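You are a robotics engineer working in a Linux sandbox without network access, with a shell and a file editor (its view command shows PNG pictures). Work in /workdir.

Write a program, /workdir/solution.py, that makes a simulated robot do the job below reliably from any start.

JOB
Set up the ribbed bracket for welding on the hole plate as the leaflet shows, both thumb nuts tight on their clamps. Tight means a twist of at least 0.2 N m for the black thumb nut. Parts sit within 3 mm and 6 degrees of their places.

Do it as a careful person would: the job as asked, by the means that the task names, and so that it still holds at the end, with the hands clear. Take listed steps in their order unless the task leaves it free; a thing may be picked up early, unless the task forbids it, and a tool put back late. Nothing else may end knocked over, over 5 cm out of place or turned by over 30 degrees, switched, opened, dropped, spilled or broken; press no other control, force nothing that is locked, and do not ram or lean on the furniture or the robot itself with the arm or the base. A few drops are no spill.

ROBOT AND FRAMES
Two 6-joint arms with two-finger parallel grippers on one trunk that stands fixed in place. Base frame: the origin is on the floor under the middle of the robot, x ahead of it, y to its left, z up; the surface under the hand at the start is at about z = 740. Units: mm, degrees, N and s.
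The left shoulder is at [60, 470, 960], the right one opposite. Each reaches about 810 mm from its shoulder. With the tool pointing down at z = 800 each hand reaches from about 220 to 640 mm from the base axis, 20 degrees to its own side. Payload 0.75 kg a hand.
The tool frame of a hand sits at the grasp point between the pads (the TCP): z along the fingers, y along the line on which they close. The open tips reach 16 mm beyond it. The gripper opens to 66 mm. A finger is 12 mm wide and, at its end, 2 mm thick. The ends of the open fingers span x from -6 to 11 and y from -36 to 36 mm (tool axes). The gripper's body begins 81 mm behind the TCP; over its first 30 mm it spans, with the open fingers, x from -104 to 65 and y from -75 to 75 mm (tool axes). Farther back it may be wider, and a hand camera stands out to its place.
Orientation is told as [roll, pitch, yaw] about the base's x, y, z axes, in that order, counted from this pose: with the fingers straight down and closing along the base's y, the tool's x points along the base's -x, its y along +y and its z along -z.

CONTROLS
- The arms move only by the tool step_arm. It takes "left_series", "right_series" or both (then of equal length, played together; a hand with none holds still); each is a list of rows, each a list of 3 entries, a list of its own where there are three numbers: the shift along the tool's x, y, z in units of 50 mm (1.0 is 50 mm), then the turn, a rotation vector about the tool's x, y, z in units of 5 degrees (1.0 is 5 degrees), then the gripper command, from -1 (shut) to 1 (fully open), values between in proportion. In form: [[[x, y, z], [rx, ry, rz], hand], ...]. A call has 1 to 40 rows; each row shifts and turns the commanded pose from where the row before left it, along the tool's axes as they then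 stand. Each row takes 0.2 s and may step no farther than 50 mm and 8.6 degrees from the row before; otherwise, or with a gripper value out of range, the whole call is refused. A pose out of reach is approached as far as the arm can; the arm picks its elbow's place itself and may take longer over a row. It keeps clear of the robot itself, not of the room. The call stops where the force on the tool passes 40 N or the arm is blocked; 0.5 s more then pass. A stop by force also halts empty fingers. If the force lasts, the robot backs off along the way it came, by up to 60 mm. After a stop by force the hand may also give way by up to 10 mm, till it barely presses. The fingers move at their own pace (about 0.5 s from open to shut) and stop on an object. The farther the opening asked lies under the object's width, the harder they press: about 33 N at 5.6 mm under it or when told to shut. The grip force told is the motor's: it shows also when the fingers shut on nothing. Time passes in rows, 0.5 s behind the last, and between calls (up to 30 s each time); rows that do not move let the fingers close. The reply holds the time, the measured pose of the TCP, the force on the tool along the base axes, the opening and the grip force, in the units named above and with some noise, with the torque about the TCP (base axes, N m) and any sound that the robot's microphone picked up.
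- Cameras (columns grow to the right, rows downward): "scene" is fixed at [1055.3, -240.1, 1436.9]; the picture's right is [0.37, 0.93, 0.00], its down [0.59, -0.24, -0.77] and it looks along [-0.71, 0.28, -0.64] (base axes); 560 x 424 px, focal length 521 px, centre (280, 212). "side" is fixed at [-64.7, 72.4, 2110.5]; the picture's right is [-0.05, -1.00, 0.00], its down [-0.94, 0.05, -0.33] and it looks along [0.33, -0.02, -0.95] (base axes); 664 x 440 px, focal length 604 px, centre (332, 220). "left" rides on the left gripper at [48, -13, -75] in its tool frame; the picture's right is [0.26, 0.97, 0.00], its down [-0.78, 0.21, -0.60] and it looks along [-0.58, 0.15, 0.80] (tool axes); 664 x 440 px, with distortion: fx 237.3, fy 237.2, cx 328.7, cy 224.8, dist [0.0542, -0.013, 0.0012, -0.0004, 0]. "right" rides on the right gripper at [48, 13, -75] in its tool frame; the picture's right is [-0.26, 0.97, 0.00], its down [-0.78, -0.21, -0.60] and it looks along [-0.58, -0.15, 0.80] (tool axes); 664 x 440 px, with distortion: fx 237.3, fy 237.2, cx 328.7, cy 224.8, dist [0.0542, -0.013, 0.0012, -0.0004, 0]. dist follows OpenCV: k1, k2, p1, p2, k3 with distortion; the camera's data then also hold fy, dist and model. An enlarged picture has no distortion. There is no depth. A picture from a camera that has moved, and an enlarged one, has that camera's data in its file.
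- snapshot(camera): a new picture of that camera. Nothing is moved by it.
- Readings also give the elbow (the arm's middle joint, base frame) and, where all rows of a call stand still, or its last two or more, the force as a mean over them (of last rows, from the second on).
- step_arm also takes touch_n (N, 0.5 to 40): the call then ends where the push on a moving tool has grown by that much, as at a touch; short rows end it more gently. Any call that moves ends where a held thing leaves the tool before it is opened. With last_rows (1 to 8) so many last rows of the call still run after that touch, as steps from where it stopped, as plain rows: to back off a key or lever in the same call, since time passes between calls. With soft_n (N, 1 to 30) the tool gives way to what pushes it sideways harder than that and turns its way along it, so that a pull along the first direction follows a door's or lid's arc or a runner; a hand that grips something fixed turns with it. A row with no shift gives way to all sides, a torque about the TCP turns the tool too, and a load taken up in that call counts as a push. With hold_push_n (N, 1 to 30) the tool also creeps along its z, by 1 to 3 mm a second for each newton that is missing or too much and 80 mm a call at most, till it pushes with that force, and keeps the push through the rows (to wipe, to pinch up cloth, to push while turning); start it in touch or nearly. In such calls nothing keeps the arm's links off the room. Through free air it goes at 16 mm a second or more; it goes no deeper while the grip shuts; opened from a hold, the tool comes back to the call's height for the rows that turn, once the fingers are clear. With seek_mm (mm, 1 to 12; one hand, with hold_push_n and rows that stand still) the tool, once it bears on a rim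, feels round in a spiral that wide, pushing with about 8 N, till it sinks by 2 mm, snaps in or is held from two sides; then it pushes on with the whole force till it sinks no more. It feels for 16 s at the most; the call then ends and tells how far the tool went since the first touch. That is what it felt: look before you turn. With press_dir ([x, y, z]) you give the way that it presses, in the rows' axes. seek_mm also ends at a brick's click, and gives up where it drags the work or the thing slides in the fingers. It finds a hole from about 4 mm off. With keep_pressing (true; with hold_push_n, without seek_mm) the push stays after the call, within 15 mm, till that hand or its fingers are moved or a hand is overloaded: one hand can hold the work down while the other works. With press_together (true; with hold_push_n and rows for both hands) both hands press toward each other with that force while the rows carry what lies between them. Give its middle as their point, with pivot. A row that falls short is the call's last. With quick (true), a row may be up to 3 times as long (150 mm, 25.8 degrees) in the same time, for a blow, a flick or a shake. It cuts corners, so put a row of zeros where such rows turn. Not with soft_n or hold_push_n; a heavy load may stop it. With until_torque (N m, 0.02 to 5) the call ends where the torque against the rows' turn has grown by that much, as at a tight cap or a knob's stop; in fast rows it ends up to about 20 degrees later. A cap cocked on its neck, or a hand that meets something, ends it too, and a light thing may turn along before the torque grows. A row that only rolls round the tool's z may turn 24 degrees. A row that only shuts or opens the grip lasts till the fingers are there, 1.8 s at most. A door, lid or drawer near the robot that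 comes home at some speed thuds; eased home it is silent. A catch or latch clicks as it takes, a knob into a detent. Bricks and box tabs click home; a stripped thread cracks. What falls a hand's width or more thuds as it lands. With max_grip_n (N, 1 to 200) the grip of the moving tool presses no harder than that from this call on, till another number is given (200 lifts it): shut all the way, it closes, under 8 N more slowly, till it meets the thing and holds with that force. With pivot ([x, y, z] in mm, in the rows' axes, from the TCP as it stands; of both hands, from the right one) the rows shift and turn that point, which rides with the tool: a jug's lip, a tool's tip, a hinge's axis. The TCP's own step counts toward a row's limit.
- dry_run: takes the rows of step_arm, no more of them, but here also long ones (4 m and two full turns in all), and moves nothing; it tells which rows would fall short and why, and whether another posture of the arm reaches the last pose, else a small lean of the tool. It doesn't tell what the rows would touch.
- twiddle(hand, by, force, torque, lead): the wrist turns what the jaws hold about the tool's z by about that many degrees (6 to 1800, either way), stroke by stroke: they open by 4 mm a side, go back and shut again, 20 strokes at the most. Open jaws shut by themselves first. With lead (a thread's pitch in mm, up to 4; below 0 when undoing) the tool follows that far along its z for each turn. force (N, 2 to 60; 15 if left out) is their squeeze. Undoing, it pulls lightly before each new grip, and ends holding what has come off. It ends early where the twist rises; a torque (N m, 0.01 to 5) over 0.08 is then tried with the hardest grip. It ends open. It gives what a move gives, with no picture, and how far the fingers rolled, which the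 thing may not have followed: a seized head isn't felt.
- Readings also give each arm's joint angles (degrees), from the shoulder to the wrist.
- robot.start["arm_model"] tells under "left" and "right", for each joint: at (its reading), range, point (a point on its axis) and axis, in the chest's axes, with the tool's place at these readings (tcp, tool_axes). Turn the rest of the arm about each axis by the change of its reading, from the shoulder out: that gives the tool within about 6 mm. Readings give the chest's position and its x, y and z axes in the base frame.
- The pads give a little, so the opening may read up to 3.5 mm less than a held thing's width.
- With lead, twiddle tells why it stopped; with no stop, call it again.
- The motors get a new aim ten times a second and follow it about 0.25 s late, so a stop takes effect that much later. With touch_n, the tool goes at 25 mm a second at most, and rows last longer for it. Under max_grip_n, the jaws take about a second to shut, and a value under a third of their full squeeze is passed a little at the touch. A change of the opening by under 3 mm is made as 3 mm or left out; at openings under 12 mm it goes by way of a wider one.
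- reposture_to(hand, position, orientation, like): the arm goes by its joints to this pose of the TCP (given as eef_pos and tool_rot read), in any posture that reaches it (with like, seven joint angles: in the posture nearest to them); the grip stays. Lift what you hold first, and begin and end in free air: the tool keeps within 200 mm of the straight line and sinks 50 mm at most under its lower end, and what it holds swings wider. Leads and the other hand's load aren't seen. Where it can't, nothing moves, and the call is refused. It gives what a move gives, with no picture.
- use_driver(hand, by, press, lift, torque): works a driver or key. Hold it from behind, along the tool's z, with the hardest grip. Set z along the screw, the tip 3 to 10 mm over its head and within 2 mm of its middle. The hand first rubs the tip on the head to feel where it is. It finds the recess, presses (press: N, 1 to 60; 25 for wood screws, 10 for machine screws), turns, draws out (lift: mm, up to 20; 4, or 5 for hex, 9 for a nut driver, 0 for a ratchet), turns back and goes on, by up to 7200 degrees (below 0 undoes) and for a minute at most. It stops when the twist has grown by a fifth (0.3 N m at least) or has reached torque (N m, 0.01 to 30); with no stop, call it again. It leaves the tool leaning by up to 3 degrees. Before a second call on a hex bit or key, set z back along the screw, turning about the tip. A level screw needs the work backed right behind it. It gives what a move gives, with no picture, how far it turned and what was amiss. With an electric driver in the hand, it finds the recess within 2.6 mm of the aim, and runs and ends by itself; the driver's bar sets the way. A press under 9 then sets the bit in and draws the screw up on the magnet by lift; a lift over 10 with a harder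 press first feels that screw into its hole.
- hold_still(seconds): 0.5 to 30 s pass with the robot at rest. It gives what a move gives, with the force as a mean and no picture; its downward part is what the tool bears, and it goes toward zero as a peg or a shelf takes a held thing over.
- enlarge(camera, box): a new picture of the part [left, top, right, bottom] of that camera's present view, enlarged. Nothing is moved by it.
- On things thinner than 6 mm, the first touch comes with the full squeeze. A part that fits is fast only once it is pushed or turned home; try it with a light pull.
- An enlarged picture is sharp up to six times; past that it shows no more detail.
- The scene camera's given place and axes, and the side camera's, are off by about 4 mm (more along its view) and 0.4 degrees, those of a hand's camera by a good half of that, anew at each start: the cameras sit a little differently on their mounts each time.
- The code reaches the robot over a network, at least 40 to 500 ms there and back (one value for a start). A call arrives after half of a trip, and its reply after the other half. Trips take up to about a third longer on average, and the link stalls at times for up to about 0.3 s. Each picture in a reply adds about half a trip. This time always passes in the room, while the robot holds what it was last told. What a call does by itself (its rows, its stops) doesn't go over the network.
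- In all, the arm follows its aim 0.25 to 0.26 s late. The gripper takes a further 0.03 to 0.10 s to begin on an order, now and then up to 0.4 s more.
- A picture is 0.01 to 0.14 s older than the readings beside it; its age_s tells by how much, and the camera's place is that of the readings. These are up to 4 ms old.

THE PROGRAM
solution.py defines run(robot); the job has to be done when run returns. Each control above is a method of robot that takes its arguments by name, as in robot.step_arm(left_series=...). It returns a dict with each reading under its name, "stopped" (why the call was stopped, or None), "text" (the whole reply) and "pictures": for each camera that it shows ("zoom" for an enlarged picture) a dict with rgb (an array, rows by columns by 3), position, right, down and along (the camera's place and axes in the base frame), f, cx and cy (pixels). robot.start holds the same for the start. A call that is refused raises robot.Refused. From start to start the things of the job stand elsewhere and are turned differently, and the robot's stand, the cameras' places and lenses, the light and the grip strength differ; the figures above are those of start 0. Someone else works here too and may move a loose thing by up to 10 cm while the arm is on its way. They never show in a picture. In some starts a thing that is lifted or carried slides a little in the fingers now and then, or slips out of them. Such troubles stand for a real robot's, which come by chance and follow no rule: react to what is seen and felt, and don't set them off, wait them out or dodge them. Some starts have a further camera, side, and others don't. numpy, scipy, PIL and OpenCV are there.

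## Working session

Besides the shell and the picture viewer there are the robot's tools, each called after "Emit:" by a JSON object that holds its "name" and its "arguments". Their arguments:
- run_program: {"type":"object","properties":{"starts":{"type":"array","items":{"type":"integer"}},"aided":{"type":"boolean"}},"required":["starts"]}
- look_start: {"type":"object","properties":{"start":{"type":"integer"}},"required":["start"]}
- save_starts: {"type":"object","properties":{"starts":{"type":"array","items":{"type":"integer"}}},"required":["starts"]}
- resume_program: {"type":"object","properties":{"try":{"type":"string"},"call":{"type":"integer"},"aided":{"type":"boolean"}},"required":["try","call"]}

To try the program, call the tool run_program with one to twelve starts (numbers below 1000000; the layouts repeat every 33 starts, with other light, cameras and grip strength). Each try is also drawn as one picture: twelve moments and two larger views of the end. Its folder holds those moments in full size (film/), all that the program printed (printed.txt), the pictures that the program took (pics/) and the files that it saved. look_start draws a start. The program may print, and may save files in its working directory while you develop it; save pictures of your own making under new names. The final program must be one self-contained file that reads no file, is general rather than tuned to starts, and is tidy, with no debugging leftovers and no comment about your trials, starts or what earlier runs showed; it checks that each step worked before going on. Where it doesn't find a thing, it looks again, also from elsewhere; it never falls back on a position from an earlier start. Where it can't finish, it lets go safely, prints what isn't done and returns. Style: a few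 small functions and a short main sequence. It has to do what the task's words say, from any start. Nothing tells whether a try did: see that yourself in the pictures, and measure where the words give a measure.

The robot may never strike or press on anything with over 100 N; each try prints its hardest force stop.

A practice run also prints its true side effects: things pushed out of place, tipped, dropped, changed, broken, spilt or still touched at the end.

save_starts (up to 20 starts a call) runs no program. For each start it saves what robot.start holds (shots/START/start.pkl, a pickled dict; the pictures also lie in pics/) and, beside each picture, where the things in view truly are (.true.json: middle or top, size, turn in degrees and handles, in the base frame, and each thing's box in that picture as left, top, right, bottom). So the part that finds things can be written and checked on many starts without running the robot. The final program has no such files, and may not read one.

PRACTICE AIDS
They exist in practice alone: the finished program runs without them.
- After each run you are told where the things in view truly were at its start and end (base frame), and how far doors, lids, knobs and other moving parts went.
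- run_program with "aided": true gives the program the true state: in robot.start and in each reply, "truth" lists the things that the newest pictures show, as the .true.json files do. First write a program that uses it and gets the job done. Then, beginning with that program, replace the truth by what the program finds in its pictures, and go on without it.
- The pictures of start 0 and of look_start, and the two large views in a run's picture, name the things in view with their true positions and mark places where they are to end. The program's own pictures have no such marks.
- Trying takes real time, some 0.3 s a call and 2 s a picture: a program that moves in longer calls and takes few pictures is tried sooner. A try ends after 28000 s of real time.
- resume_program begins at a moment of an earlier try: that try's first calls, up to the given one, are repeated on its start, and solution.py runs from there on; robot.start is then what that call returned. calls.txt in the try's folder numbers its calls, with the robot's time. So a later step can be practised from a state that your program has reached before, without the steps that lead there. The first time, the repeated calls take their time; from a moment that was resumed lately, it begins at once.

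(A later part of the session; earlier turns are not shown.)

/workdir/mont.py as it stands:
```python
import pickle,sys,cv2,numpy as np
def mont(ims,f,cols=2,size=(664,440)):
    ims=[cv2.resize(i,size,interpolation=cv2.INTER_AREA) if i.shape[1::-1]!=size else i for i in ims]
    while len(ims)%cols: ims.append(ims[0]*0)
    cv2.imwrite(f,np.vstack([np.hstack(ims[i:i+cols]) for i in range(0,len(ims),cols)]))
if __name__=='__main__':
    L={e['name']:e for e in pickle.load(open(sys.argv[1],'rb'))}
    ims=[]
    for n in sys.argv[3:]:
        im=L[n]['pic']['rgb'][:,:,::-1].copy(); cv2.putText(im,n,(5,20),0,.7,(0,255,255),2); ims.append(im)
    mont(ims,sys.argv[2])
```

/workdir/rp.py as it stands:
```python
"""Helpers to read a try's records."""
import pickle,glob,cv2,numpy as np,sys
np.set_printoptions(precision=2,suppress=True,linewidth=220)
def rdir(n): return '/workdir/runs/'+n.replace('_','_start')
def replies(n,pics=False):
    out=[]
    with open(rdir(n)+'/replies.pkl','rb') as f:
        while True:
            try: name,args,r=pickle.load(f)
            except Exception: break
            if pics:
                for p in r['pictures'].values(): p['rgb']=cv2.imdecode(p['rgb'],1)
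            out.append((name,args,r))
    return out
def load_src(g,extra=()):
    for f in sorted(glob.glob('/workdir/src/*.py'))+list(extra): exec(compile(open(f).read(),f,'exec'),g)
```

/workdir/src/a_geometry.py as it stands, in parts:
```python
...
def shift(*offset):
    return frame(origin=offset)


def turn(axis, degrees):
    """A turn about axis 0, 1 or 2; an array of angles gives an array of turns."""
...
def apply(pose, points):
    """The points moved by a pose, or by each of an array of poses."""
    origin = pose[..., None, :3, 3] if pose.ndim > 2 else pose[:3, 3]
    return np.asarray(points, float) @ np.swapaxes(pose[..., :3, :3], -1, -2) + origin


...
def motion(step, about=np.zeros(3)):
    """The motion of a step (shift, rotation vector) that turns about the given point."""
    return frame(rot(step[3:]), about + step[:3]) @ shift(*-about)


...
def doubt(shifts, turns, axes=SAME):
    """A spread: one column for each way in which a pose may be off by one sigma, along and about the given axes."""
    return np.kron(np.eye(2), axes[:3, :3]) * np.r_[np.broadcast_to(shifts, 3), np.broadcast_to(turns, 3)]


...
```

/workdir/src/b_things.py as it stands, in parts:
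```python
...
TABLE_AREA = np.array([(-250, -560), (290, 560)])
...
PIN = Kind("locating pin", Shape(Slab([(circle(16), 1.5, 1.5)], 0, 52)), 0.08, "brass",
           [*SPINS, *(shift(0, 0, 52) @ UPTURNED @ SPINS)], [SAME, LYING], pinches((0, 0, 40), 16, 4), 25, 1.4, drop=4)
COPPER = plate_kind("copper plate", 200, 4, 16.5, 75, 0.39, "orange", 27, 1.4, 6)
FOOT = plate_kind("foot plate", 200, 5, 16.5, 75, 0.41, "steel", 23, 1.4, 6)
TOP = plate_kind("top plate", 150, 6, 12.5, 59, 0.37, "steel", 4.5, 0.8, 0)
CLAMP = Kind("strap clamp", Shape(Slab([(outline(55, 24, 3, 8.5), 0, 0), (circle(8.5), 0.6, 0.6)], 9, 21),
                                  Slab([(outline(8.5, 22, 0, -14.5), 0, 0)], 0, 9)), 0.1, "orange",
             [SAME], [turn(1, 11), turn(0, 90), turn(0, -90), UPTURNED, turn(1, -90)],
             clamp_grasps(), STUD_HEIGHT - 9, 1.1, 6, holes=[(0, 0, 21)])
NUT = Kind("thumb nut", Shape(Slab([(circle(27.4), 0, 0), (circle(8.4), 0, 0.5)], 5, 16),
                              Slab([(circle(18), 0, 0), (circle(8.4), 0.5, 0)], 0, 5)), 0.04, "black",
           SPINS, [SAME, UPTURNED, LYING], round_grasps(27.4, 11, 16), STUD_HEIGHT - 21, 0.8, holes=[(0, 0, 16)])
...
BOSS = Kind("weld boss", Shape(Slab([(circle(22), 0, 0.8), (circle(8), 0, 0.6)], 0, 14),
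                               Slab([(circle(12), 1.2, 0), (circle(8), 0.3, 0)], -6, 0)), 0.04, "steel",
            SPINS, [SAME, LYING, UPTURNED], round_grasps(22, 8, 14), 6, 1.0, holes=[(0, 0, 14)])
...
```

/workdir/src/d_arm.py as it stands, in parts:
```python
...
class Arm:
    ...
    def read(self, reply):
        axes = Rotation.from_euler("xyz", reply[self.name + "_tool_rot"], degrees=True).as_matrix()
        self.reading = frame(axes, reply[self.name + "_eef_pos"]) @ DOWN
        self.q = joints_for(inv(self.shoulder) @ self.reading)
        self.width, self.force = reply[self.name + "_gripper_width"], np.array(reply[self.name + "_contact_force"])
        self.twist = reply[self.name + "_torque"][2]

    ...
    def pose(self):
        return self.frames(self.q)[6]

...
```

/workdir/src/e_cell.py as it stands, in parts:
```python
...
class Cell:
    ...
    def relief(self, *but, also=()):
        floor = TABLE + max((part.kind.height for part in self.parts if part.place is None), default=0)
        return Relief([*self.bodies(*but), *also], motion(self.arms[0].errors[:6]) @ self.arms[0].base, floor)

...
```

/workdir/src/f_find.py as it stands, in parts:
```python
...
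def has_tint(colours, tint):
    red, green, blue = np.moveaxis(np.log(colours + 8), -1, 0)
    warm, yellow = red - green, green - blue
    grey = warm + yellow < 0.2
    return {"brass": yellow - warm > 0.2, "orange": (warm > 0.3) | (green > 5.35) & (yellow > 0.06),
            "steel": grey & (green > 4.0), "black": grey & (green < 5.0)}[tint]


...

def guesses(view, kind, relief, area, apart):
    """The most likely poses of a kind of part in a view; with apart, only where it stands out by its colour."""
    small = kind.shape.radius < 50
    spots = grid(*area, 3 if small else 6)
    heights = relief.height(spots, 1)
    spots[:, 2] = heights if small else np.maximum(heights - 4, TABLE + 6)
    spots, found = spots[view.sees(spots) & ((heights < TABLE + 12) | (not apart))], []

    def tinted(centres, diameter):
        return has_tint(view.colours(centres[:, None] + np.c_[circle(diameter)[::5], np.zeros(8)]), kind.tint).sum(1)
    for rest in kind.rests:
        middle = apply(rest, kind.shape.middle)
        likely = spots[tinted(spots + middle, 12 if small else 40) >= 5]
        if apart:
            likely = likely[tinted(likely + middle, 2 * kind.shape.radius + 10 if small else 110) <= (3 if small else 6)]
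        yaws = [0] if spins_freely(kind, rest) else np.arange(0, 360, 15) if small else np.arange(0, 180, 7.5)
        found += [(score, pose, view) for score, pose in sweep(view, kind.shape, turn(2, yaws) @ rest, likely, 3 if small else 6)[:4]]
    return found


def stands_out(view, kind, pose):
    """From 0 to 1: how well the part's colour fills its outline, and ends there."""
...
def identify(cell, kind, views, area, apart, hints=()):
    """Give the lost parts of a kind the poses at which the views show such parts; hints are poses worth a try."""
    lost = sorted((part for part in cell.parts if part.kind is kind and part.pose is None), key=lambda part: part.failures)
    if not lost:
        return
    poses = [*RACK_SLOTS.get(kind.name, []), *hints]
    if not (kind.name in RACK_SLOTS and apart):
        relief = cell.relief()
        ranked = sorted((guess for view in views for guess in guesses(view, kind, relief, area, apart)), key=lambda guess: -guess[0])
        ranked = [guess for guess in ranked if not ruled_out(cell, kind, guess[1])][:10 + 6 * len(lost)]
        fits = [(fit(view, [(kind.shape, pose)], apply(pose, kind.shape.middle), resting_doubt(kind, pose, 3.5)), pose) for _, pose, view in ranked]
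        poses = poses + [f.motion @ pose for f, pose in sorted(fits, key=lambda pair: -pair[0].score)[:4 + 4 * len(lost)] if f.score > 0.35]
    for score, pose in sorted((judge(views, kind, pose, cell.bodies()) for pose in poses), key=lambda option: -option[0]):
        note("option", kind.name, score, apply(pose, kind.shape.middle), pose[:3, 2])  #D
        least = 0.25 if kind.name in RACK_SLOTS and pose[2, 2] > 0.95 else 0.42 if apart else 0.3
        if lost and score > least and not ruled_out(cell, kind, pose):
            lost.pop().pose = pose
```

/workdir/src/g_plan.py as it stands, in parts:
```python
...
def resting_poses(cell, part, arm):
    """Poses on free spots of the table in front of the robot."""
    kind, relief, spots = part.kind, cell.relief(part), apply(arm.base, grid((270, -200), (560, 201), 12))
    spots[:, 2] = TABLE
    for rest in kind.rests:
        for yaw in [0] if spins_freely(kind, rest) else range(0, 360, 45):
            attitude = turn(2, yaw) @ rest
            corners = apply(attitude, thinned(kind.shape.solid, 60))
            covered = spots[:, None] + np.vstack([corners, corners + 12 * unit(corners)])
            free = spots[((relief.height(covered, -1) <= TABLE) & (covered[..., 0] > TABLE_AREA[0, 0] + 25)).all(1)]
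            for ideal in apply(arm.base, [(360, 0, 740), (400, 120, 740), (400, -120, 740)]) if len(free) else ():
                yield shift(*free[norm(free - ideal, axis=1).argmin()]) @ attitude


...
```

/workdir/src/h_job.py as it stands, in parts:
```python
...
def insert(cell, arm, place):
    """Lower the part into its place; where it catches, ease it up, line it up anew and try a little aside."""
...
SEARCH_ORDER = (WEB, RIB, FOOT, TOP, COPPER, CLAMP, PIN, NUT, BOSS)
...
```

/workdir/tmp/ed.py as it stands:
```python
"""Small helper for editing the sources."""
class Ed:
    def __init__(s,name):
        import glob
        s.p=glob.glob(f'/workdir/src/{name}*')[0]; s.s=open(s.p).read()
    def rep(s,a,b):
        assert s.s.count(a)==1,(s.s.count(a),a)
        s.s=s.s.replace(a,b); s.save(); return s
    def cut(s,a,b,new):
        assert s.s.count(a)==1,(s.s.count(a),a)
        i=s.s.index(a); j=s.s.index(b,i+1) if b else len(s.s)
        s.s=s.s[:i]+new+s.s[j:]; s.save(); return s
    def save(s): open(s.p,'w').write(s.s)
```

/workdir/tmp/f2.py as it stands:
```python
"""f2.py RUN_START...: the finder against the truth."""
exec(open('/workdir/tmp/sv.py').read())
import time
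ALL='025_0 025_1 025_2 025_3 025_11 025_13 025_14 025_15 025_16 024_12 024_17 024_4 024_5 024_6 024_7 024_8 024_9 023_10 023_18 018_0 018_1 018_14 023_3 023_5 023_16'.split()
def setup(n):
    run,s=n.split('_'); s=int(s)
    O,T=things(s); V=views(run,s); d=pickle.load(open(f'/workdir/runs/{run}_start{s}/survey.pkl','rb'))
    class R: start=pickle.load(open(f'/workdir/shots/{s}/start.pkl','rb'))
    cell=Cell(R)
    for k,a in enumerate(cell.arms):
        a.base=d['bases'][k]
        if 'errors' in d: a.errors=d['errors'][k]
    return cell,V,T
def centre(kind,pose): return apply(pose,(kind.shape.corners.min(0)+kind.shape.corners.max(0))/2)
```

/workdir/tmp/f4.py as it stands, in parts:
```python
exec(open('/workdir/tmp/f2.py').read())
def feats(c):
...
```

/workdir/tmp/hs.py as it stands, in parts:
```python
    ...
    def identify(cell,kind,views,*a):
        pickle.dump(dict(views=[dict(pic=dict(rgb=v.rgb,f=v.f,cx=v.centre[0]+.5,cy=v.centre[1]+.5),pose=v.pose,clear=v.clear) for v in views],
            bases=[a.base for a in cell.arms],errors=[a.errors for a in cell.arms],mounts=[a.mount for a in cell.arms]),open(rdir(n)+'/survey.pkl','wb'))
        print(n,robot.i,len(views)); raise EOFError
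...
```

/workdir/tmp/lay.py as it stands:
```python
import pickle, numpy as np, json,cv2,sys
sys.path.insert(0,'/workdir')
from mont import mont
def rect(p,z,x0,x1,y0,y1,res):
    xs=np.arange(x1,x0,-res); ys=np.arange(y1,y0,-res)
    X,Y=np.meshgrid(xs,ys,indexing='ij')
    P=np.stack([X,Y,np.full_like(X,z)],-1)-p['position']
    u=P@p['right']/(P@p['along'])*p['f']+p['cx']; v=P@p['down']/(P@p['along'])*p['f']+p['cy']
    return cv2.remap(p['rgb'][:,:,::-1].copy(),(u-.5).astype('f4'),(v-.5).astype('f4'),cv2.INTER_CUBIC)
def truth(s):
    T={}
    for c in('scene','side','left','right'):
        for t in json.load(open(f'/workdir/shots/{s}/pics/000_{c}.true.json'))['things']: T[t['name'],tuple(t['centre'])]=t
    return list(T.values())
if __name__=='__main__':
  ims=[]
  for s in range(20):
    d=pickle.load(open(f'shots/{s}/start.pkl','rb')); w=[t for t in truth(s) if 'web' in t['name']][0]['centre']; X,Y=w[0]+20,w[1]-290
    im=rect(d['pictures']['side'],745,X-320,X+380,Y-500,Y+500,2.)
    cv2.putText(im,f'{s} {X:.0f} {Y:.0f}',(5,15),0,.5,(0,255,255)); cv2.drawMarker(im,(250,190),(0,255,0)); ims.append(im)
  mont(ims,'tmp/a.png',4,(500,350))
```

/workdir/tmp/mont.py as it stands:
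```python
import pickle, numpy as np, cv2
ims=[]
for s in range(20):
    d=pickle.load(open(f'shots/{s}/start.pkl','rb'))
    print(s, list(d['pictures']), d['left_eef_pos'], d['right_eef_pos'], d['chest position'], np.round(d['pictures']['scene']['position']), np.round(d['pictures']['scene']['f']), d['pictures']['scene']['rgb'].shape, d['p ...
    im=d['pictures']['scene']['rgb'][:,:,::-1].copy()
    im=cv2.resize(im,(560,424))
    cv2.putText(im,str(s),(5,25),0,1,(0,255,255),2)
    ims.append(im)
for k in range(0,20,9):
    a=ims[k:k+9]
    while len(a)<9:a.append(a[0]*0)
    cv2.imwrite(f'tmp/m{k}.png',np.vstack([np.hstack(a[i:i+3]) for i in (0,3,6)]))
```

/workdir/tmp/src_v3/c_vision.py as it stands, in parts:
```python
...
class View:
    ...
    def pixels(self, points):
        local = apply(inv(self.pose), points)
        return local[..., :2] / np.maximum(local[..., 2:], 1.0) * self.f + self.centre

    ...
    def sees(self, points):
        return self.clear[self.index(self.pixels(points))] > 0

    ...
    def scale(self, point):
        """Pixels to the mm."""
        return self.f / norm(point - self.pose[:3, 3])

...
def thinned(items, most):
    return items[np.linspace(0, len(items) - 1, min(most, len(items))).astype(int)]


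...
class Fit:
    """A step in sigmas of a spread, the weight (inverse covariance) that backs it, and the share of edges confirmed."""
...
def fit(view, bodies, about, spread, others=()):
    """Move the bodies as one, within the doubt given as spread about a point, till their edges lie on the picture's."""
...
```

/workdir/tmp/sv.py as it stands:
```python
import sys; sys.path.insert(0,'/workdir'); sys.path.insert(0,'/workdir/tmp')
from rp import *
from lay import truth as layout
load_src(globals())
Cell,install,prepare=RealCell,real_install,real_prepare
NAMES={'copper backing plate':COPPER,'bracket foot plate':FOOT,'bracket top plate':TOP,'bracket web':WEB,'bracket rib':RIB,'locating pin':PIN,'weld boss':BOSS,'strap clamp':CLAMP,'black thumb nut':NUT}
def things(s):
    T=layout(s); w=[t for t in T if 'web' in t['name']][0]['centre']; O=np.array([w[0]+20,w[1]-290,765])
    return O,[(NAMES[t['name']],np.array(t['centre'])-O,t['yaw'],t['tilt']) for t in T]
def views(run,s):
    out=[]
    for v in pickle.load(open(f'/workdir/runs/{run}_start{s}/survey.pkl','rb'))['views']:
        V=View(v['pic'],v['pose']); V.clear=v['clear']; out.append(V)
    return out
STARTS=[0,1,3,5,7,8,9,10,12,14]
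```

View /workdir/tmp/a.png

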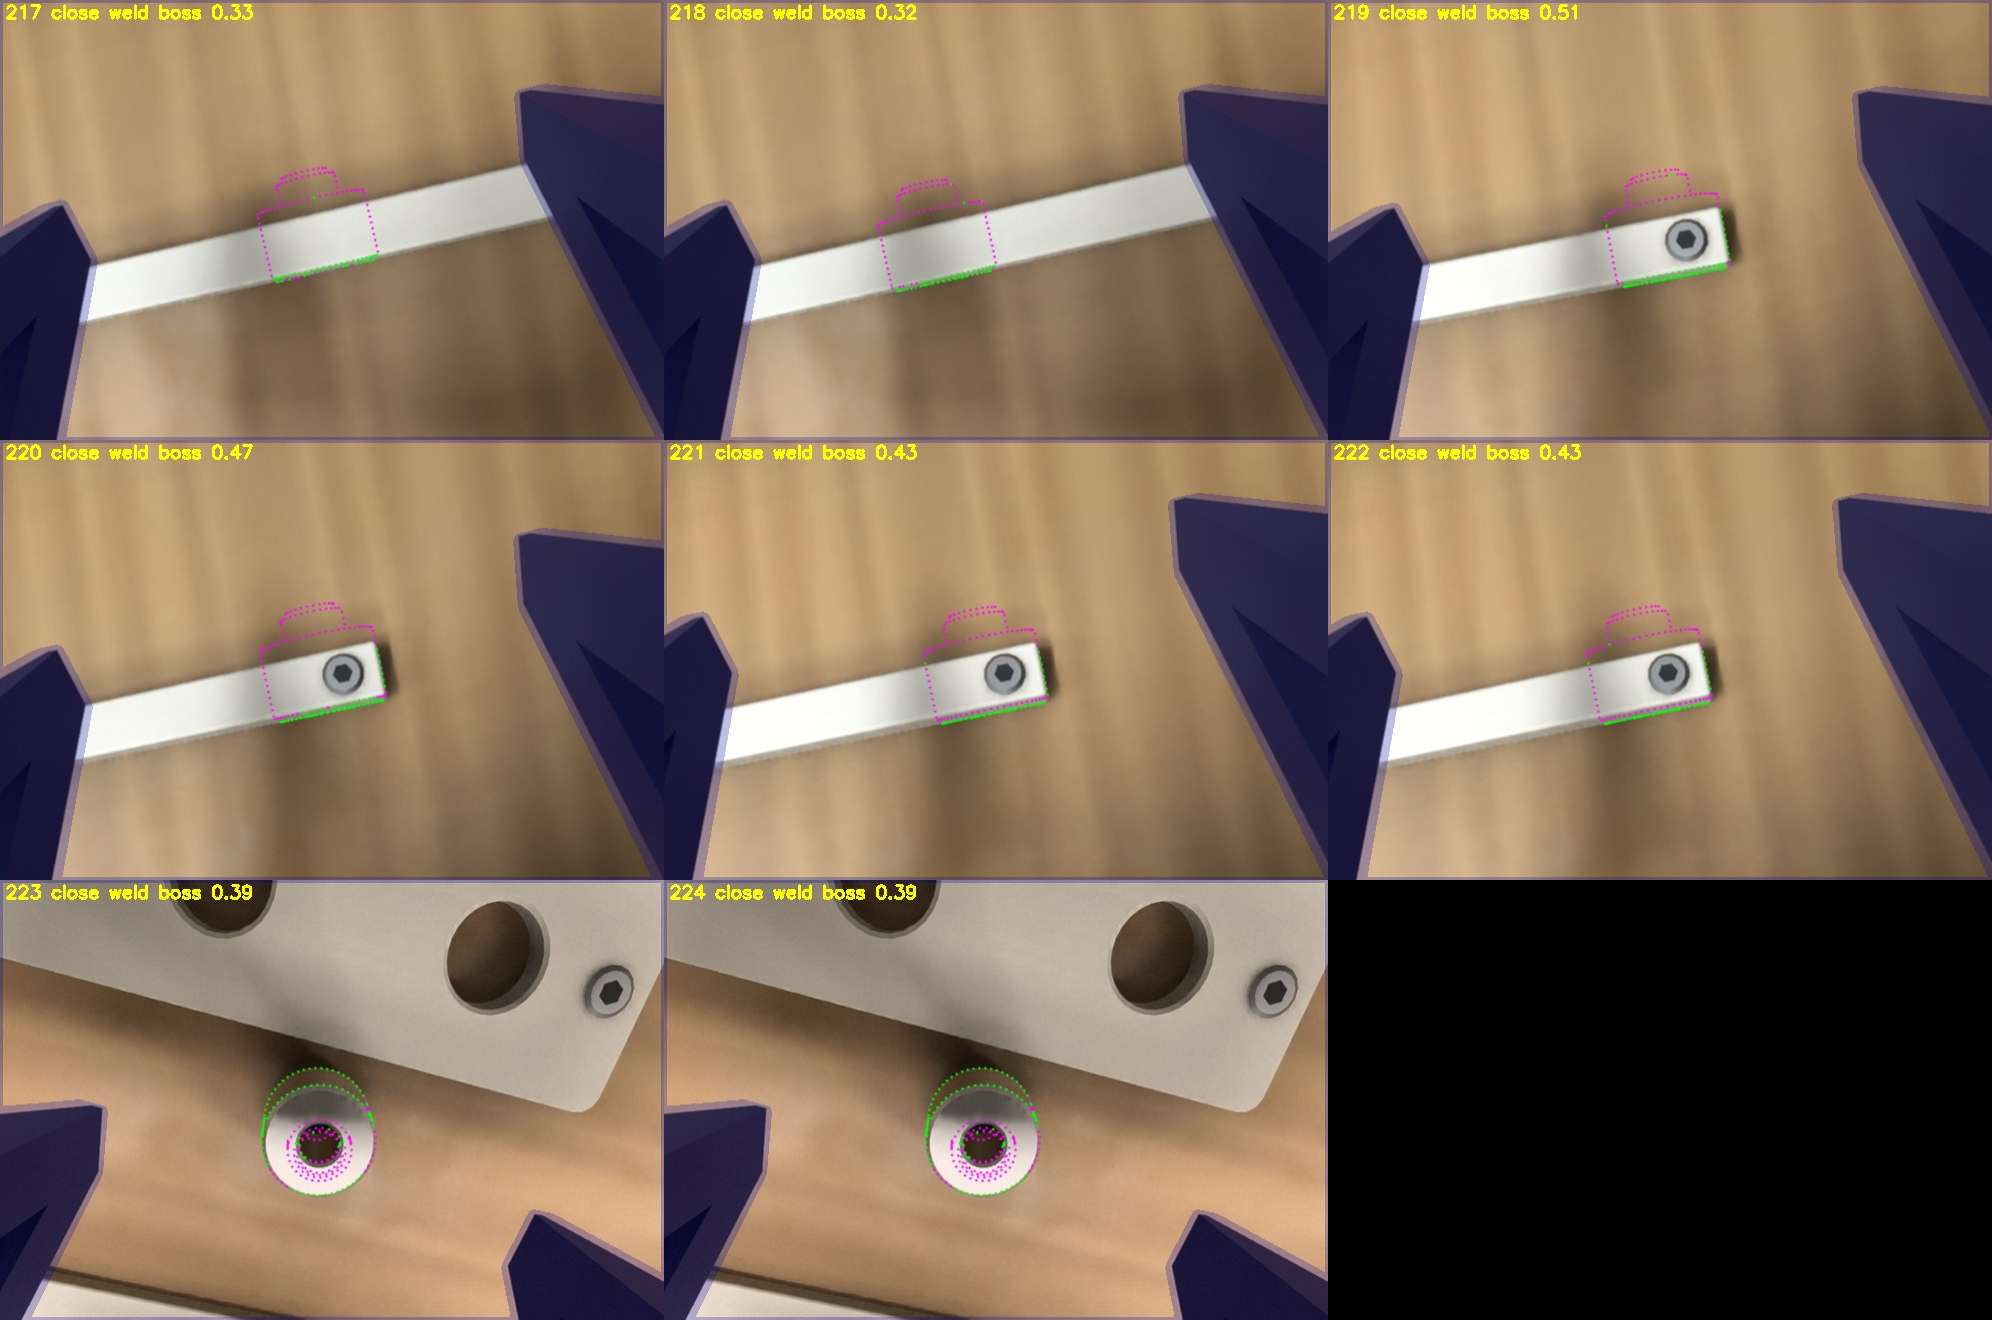

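```bash
cd /workdir && cp -r src tmp/src_v4 && cat > tmp/f5.py <<'EOF'
exec(open('/workdir/tmp/f2.py').read())
sets=[a for a in sys.argv[1:] if '_' in a] or (ALL[int(sys.argv[1])::2])
for n in sets:
    cell,V,T=setup(n); opts={}; t0=time.process_time(); late=set()
    def note(w,name,*a): opts.setdefault(name,[]).append(a)
    for apart in(True,False):
        for kind in SEARCH_ORDER:
            if not apart and any(p.kind is kind and p.pose is None for p in cell.parts): late.add(kind)
            identify(cell,kind,V,TABLE_AREA,apart)
    line=[]
    for kind in SEARCH_ORDER:
        tr=np.array([c for k,c,_,_ in T if k is kind]); out=[]
        for p in cell.parts:
            if p.kind is kind:
                if p.pose is None: out.append('LOST'); continue
                c=centre(kind,p.pose); e=norm(tr-c,axis=1).min(); sc=[o[0] for o in opts[kind.name] if norm(o[1]-p.middle)<.01][0]
                out.append((sc,e,p.pose[2,2]))
        false=max([o[0] for o in opts[kind.name] if norm(tr-o[1],axis=1).min()>15 or o[2][2]<.9]+[0])
        bad=any(o=='LOST' or o[1]>6 or o[2]<.9 for o in out)
        line.append(f"{kind.name.split()[-1 if 'plate' not in kind.name else 0][:4]}{'*'*(kind in late)} "+(f"BAD{out}" if bad else f"{min(o[0] for o in out):.2f}")+f"/{false:.2f}"[:5])
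    print(n,f'{time.process_time()-t0:.0f}s',' '.join(line).replace('0.','.'),flush=True)
EOF
export OMP_NUM_THREADS=1
python3 - <<'EOF'
import sys; sys.path.insert(0,'/workdir/tmp')
from ed import Ed
e=Ed('c')
e.rep("""    return Fit(about, spread, step, weight, np.mean(strength * np.exp(-offsets ** 2)) - 0.002 * step @ step, len(points))
""","""    confirmed = np.average(strength * np.exp(-offsets ** 2), weights=1 / crowding(view.pixels(now)))
    return Fit(about, spread, step, weight, confirmed - 0.002 * step @ step, len(points))
""")
e.rep("""def direction_bins(normals):""","""def crowding(pixels):
    \"\"\"How many samples lie around each one: edges that fall together in a picture are to count as one.\"\"\"
    return cKDTree(pixels).query_ball_point(pixels, max(3, norm(pixels.std(0)) * 24 / len(pixels)), return_length=True)


def direction_bins(normals):""")
EOF
(python3 tmp/f5.py 025_0 025_14 025_1 025_2 > tmp/o1.txt &) ; python3 tmp/f5.py 025_3 025_11 025_13 025_15 025_16; sleep 3; cat tmp/o1.txt
```

```text
025_3 36s web .39/.00 rib BAD[(np.float64(.37119140930489253), np.float64(6.330841341366205), np.float64(.9999691495521402)), (np.float64(.39177387625134696), np.float64(.4790917055019517), np.float64(.9999866315304213)), (np.float64(.4036980065890859), np.float64(1.49246615906482), np.float64(.9999783494533822)), (np.float64(.4353384121172564), np.float64(.6285425565433267), np.float64(.9999727765219991))]/.00 foot .66/.49 top .66/.00 copp .69/.38 clam .73/.51 pin .61/.31 nut .64/.47 boss BAD[(np.float64(.5087537575514843), np.float64(2.7223162012608246), np.float64(-.9999919669198134)), (np.float64(.5099856617915958), np.float64(.5448625181617804), np.float64(.999999339556143))]/.51
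025_11 28s web .39/.00 rib .50/.00 foot .67/.23 top .64/.32 copp .77/.37 clam .77/.61 pin .82/.26 nut .70/.55 boss .48/.47
025_13 33s web .47/.00 rib .41/.00 foot .68/.49 top .72/.00 copp .75/.29 clam .72/.51 pin .67/.26 nut .71/.56 boss .49/.52
025_15 38s web .44/.00 rib BAD[(np.float64(.40963776572415556), np.float64(4.44642777814838), np.float64(.9999791816355159)), (np.float64(.43310044655364405), np.float64(4.222798483307715), np.float64(.9998960527055354)), (np.float64(.4545702336533663), np.float64(4.8313517004368345), np.float64(.9999549202189486)), (np.float64(.4562135336381193), np.float64(6.040167481417513), np.float64(.9999979327343252))]/.00 foot .77/.36 top .73/.50 copp .76/.30 clam .74/.48 pin .71/.35 nut .69/.51 boss .54/.53
025_16 35s web .45/.00 rib .43/.00 foot .75/.43 top .75/.00 copp .81/.22 clam .69/.48 pin* .37/.34 nut .70/.49 boss BAD[(np.float64(.5592158244774245), np.float64(2.853940451365312), np.float64(.9999972074806186)), (np.float64(.5646062107864868), np.float64(2.88975114310637), np.float64(-.9999804854535113))]/.56
025_0 35s web .42/.00 rib .42/.00 foot .72/.20 top .67/.16 copp .77/.29 clam .62/.56 pin .67/.23 nut .71/.51 boss BAD[(np.float64(.501649159249143), np.float64(311.30185079551666), np.float64(-.051288929225518635)), (np.float64(.5551689360653324), np.float64(1.2468814375854491), np.float64(.9999996881954235))]/.50
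025_14 41s web .49/.00 rib .43/.00 foot .80/.53 top .75/.30 copp .79/.26 clam BAD[(np.float64(.423970017608829), np.float64(262.23670619147504), np.float64(.027495857829500307)), (np.float64(.6850865246905987), np.float64(1.1928198070487843), np.float64(.974146256829998))]/.54 pin .74/.35 nut .69/.50 boss .60/.56
025_1 41s web .40/.00 rib .38/.00 foot .73/.50 top .71/.45 copp .72/.00 clam .65/.52 pin .70/.24 nut .66/.54 boss* BAD[(np.float64(.41756134605003664), np.float64(627.0605756075953), np.float64(-.06267587161886858)), (np.float64(.5529567345487343), np.float64(1.5601113963715039), np.float64(.999983445350233))]/.52
025_2 25s web .42/.00 rib .47/.00 foot .78/.56 top .82/.44 copp .84/.47 clam .73/.60 pin .73/.14 nut .75/.52 boss .57/.55
```

```bash
cd /workdir && export OMP_NUM_THREADS=1
python3 - <<'EOF'
import sys; sys.path.insert(0,'/workdir/tmp')
from ed import Ed
e=Ed('f')
e.rep("""    return {"brass": yellow - warm > 0.2, "orange": (warm > 0.3) | (green > 5.35) & (yellow > 0.06),
            "steel": grey & (green > 4.0), "black": grey & (green < 5.0)}[tint]""",
"""    return {"brass": yellow - warm > np.where(green > 5.45, 0.11, 0.2), "copper": (warm > 0.3) | (green > 5.35) & (yellow > 0.06),
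            "orange": warm > 0.32, "steel": grey & (green > 4.0), "black": grey & (green < 5.0)}[tint]""")
e.rep("def guesses(view, kind, relief, area, apart):","def guesses(view, kind, rests, relief, area, apart):")
e.rep("    for rest in kind.rests:\n","    for rest in rests:\n")
e.rep("""        relief = cell.relief()
        ranked = sorted((guess for view in views for guess in guesses(view, kind, relief, area, apart)), key=lambda guess: -guess[0])""",
"""        relief, rests = cell.relief(), kind.rests if lost[-1].failures else kind.rests[:1]
        ranked = sorted((guess for view in views for guess in guesses(view, kind, rests, relief, area, apart)), key=lambda guess: -guess[0])""")
Ed('b').rep('0.39, "orange"','0.39, "copper"')
s=open('/workdir/tmp/f5.py').read().replace("out.append((sc,e,p.pose[2,2]))","out.append(tuple(round(float(x),2) for x in(sc,e,p.pose[2,2])))").replace("o[1]>6","o[1]>8")
open('/workdir/tmp/f5.py','w').write(s)
EOF
(python3 tmp/f5.py 0 > tmp/o1.txt &) ; python3 tmp/f5.py 1; sleep 25; cat tmp/o1.txt
```

```text
025_1 19s web .40/.00 rib .38/.00 foot .73/.47 top .71/.46 copp .73/.33 clam .66/.00 pin .71/.08 nut .67/.24 boss* BAD['LOST', (.55, 1.54, 1.0)]/.30
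025_3 16s web .40/.00 rib .37/.00 foot .66/.49 top .67/.00 copp .69/.39 clam .73/.47 pin .63/.00 nut .64/.36 boss .48/.00
025_13 16s web .47/.00 rib .41/.00 foot .68/.43 top .72/.00 copp .75/.29 clam .72/.29 pin .67/.05 nut .71/.48 boss .48/.14
025_15 16s web .44/.00 rib .41/.00 foot .76/.36 top .73/.51 copp .76/.30 clam .75/.00 pin .71/.00 nut .69/.34 boss .54/.00
024_12 15s web .44/.00 rib .43/.00 foot .75/.00 top .78/.41 copp .72/.39 clam .74/.21 pin .76/.00 nut .63/.29 boss .50/.00
024_4 16s web .39/.00 rib .44/.00 foot .74/.49 top .74/.44 copp .78/.30 clam .68/.00 pin .72/.00 nut* BAD['LOST', (.76, 1.44, 1.0)]/.32 boss .60/.39
024_6 15s web .43/.00 rib .48/.00 foot .71/.24 top .72/.29 copp .78/.40 clam .76/.00 pin .74/.00 nut .69/.36 boss .58/.30
024_8 16s web .40/.00 rib .40/.00 foot .72/.51 top .76/.00 copp .74/.20 clam .70/.00 pin .69/.00 nut .72/.31 boss .48/.13
023_10 16s web .50/.00 rib .40/.00 foot .73/.41 top .72/.47 copp .79/.39 clam .68/.19 pin .79/.09 nut .73/.29 boss* BAD['LOST', (.61, 1.56, 1.0)]/.21
018_0 12s web .34/.00 rib .39/.00 foot .68/.35 top .73/.13 copp .77/.29 clam .67/.36 pin .59/.05 nut .73/.30 boss .47/.17
018_14 13s web .49/.00 rib .45/.00 foot .83/.27 top .79/.14 copp .78/.47 clam .79/.17 pin .67/.00 nut .73/.38 boss .59/.27
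023_5 16s web .41/.00 rib .44/.00 foot .74/.20 top .69/.48 copp .80/.24 clam .64/.29 pin .62/.00 nut .71/.27 boss .54/.23
025_0 17s web .42/.00 rib .42/.00 foot .72/.20 top .67/.16 copp .77/.29 clam .66/.27 pin .67/.00 nut .71/.29 boss* .42/.26
025_2 16s web .42/.00 rib .47/.00 foot .78/.38 top .82/.47 copp .83/.47 clam .74/.18 pin .73/.00 nut .75/.27 boss .57/.04
025_11 15s web .40/.00 rib .50/.00 foot .67/.22 top BAD[(.64, 168.79, 1.0)]/.64 copp .77/.37 clam .78/.00 pin .82/.11 nut .70/.23 boss .48/.26
025_14 17s web .49/.00 rib .43/.00 foot .80/.53 top .75/.29 copp .79/.26 clam .70/.00 pin .74/.08 nut .69/.27 boss .60/.00
025_16 15s web .45/.00 rib .42/.00 foot .75/.43 top .75/.00 copp .81/.22 clam .71/.20 pin* .37/.05 nut .70/.20 boss .56/.00
024_17 15s web .42/.00 rib .44/.00 foot .75/.40 top .71/.35 copp .83/.46 clam .75/.00 pin .77/.00 nut .73/.32 boss .60/.24
024_5 14s web .42/.00 rib .44/.00 foot .74/.51 top .70/.51 copp .78/.35 clam .68/.31 pin .62/.00 nut .71/.27 boss .55/.23
024_7 14s web .36/.00 rib .42/.00 foot .73/.60 top .74/.00 copp .80/.46 clam .65/.00 pin .53/.00 nut .71/.38 boss .51/.25
024_9 14s web .40/.00 rib .42/.00 foot .72/.22 top .76/.48 copp .72/.33 clam .75/.00 pin .77/.00 nut .75/.27 boss .53/.00
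023_18 15s web .41/.00 rib .42/.00 foot .75/.50 top .74/.28 copp .77/.34 clam .73/.00 pin .69/.04 nut .71/.31 boss .54/.30
018_1 13s web .43/.00 rib .47/.00 foot .70/.40 top .74/.37 copp .84/.26 clam .71/.00 pin .66/.26 nut .75/.29 boss* BAD['LOST', (.49, 2.4, 1.0)]/.29
023_3 13s web .35/.00 rib BAD[(.37, 8.29, 1.0), (.43, 1.72, 1.0), (.46, 2.28, 1.0), (.48, 2.69, 1.0)]/.00 foot .69/.38 top .58/.56 copp .64/.21 clam .74/.26 pin .63/.00 nut .63/.21 boss .52/.22
023_16 17s web .45/.00 rib .43/.00 foot .75/.37 top .76/.11 copp .76/.41 clam .75/.23 pin .60/.00 nut .68/.31 boss .55/.00
```

```bash
cd /workdir && export OMP_NUM_THREADS=1; cat > tmp/f6.py <<'EOF'
"""f6.py SET:kind ...: crops of the true parts in all views that show them."""
exec(open('/workdir/tmp/f2.py').read())
from mont import mont
ims=[]
for a in sys.argv[1:]:
    n,name,idx=a.split(':'); cell,V,T=setup(n)
    k,c,y,t=[x for x in T if name in x[0].name][int(idx)]; print(a,c,y,t)
    pose=shift(*c)@turn(2,y)@(k.rests[0] if k is not CLAMP else turn(1,11)); pose=shift(*(c-centre(k,pose)))@pose
    for i,v in enumerate(V):
        px=v.pixels(c); H,W=v.clear.shape
        if 0<px[0]<W and 0<px[1]<H:
            f=fit(v,[(k.shape,pose)],c,doubt(2,.3))
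            print('  view',i,'sees',v.sees(apply(pose,thinned(k.shape.solid,80))).mean(),round(f.score,2),f.count,'out',round(stands_out(v,k,f.motion@pose),2),(f.spread@f.step).round(1))
            r=int(max(50,k.shape.radius*v.scale(c)*1.3))
            im=cv2.getRectSubPix(v.rgb[:,:,::-1].copy(),(2*r,2*r),tuple(map(float,px))); im=cv2.resize(im,(300,300),interpolation=cv2.INTER_CUBIC)
            cv2.putText(im,f'{n} {i}',(5,20),0,.6,(0,255,255),2); ims.append(im)
mont(ims,'/workdir/tmp/a.png',6,(300,300))
EOF
python3 - <<'EOF'
exec(open('/workdir/tmp/sv.py').read())
for s,k in((1,BOSS),(4,NUT),(10,BOSS),(11,TOP),(16,PIN),(0,BOSS)): print(s,[c for kk,c,_,_ in things(s)[1] if kk is k])
EOF
grep -h "found \[" runs/025_start1/log.txt runs/025_start11/log.txt runs/024_start4/log.txt runs/023_start10/log.txt | cut -c1-700
```

```text
1 [array([  8., 399., -15.]), array([-69., 356., -14.])]
4 [array([-206., -276.,  -17.]), array([-125.,  -27.,  -17.])]
10 [array([194., 274., -15.]), array([-88., 188., -14.])]
11 [array([  83., -327.,  -12.])]
16 [array([ 83., 466.,   1.]), array([135., 321.,   1.])]
0 [array([-102.,  277.,  -15.]), array([118., -20., -15.])]
[57 t108 cpu31] found [('locating pin', [-66.0, 197.0, 1.0]), ('locating pin', [-229.0, 155.0, 0.0]), ('copper plate', [-153.0, -346.0, -12.0]), ('foot plate', [-18.0, -341.0, -14.0]), ('strap clamp', [-181.0, -57.0, -16.0]), ('strap clamp', [-217.0, 309.0, -15.0]), ('thumb nut', [-178.0, 92.0, -16.0]), ('thumb nut', [99.0, 93.0, -14.0]), ('web', [-19.0, 290.0, 10.0]), ('rib', [59.0, 269.0, 8.0]), ('rib', [57.0, 224.0, 5.0]), ('rib', [59.0, 313.0, 6.0]), ('rib', [59.0, 357.0, 5.0]), ('top plate', [183.0, -314.0, -23.0]), ('weld boss', [-73.0, -267.0, -3.0]), ('weld boss', [9.0, 400.0, -12.0])]
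[57 t115 cpu29] found [('locating pin', [-182.0, -18.0, 1.0]), ('locating pin', [-173.0, 86.0, 2.0]), ('copper plate', [-124.0, -342.0, -13.0]), ('foot plate', [-21.0, -312.0, -13.0]), ('strap clamp', [126.0, -102.0, -17.0]), ('strap clamp', [-121.0, 3.0, -14.0]), ('thumb nut', [101.0, -168.0, -17.0]), ('thumb nut', [108.0, 41.0, -16.0]), ('web', [-20.0, 290.0, 9.0]), ('rib', [58.0, 357.0, 5.0]), ('rib', [58.0, 312.0, 5.0]), ('rib', [58.0, 224.0, 6.0]), ('rib', [58.0, 268.0, 5.0]), ('top plate', [83.0, -327.0, -12.0]), ('weld boss', [-152.0, -70.0, -14.0]), ('weld boss', [-98.0, 189.0, -14.0])]
[57 t111 cpu29] found [('locating pin', [-89.0, 256.0, -1.0]), ('locating pin', [-202.0, 88.0, 0.0]), ('copper plate', [-110.0, -308.0, -11.0]), ('foot plate', [-20.0, -277.0, -13.0]), ('strap clamp', [-70.0, 190.0, -13.0]), ('strap clamp', [-188.0, 245.0, -14.0]), ('thumb nut', [183.0, -211.0, -10.0]), ('thumb nut', [-207.0, -276.0, -15.0]), ('web', [-20.0, 290.0, 9.0]), ('rib', [57.0, 357.0, 4.0]), ('rib', [57.0, 313.0, 4.0]), ('rib', [58.0, 225.0, 4.0]), ('rib', [57.0, 269.0, 4.0]), ('top plate', [74.0, -311.0, -12.0]), ('weld boss', [-184.0, -109.0, -16.0]), ('weld boss', [-110.0, 66.0, -14.0])]
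[233 t421 cpu47] found [('strap clamp', [9.0, -120.0, 32.0]), ('thumb nut', [183.0, -211.0, -10.0]), ('thumb nut', [-207.0, -276.0, -15.0]), ('web', [-20.0, 290.0, 9.0]), ('rib', [57.0, 357.0, 4.0]), ('rib', [57.0, 313.0, 4.0]), ('rib', [58.0, 225.0, 4.0]), ('rib', [57.0, 269.0, 4.0]), ('top plate', [74.0, -311.0, -12.0]), ('weld boss', [-184.0, -109.0, -16.0]), ('weld boss', [-110.0, 66.0, -14.0])]
[58 t114 cpu472] found [('locating pin', [-186.0, 369.0, 3.0]), ('locating pin', [-151.0, -19.0, -0.0]), ('copper plate', [-106.0, -309.0, -14.0]), ('foot plate', [-27.0, -310.0, -12.0]), ('strap clamp', [-204.0, 118.0, -9.0]), ('strap clamp', [-217.0, 198.0, -13.0]), ('thumb nut', [-184.0, -118.0, -18.0]), ('thumb nut', [-116.0, -64.0, -18.0]), ('web', [-20.0, 288.0, 9.0]), ('rib', [58.0, 223.0, 6.0]), ('rib', [58.0, 355.0, 8.0]), ('rib', [59.0, 268.0, 7.0]), ('rib', [59.0, 311.0, 10.0]), ('top plate', [72.0, -251.0, -12.0]), ('weld boss', [-85.0, 188.0, -12.0]), ('weld boss', [194.0, 273.0, -12.0])]
```

```bash
cd /workdir && export OMP_NUM_THREADS=1; python3 tmp/f6.py 025_1:boss:1 018_1:boss:1 024_4:nut:1 023_10:boss:1 025_11:top:0 025_16:pin:0 025_16:pin:1 025_0:boss:0
```

```text
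025_1:boss:1 [-69. 356. -14.] 86.0 90
  view 1 sees 1.0 0.3 214 out 0.63 [ 4.9  1.1  1.7 -0.   0.  -0. ]
  view 2 sees 1.0 0.26 209 out 0.83 [ 1.3  1.  -0.2 -0.   0.   0. ]
  view 3 sees 1.0 0.3 202 out 0.73 [ 1.8  2.6 -0.6 -0.   0.   0. ]
  view 4 sees 0.0 0.0 0 out 0.0 [0. 0. 0. 0. 0. 0.]
018_1:boss:1 [-69. 356. -14.] 86.0 90
  view 1 sees 1.0 0.3 206 out 0.69 [ 1.9 -0.5  0.9 -0.  -0.  -0. ]
  view 2 sees 1.0 0.29 220 out 0.73 [-0.2  0.1  0.   0.   0.   0. ]
024_4:nut:1 [-125.  -27.  -17.] 92.0 0
  view 0 sees 0.55 0.78 94 out 1.0 [ 0.7 -0.4 -0.2  0.  -0.  -0. ]
  view 6 sees 0.2875 0.64 49 out 1.0 [-0.2 -0.3 -0.1  0.  -0.   0. ]
  view 11 sees 0.4375 0.89 78 out 0.89 [-0.7 -0.9 -0.4 -0.  -0.   0. ]
023_10:boss:1 [-88. 188. -14.] -87.0 90
  view 0 sees 1.0 0.37 213 out 0.7 [ 0.2 -0.7  0.1 -0.   0.   0. ]
  view 1 sees 1.0 0.36 203 out 0.67 [ 0.8  2.2 -1.1  0.  -0.   0. ]
  view 2 sees 1.0 0.3 209 out 0.67 [-0.   1.2 -0.2 -0.   0.  -0. ]
  view 5 sees 0.0 0.0 0 out 0.0 [0. 0. 0. 0. 0. 0.]
025_11:top:0 [  83. -327.  -12.] -90.0 0
  view 8 sees 0.9875 0.77 627 out 0.75 [ 0.1 -0.  -0.4  0.   0.  -0.1]
  view 9 sees 0.8125 0.78 520 out 0.46 [-0.1  0.2 -1.3  0.1 -0.1 -0.1]
  view 10 sees 1.0 0.83 544 out 0.82 [ 0.  -0.1 -0.8  0.  -0.  -0.2]
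025_16:pin:0 [ 83. 466.   1.] -116.0 0
  view 3 sees 1.0 0.72 129 out 1.0 [-1.5  2.5 -1.   0.1 -0.1 -0. ]
  view 4 sees 0.9625 0.74 105 out 1.0 [-1.1  2.2 -0.3  0.1  0.1  0. ]
025_16:pin:1 [135. 321.   1.] 173.0 0
  view 2 sees 0.5 0.86 55 out 1.0 [-0.6  1.2 -0.9 -0.   0.   0. ]
  view 3 sees 0.0 0.0 0 out 0.0 [0. 0. 0. 0. 0. 0.]
  view 4 sees 1.0 0.67 102 out 0.3 [-1.2  1.7  1.2 -0.1 -0.1 -0. ]
025_0:boss:0 [-102.  277.  -15.] -36.0 0
  view 0 sees 0.0 0.0 0 out 0.0 [0. 0. 0. 0. 0. 0.]
  view 1 sees 0.275 0.57 58 out 0.91 [-2.1 -0.1 -0.3  0.  -0.  -0. ]
  view 2 sees 1.0 0.43 218 out 0.9 [-1.8  0.5 -0.3 -0.  -0.1 -0. ]
```

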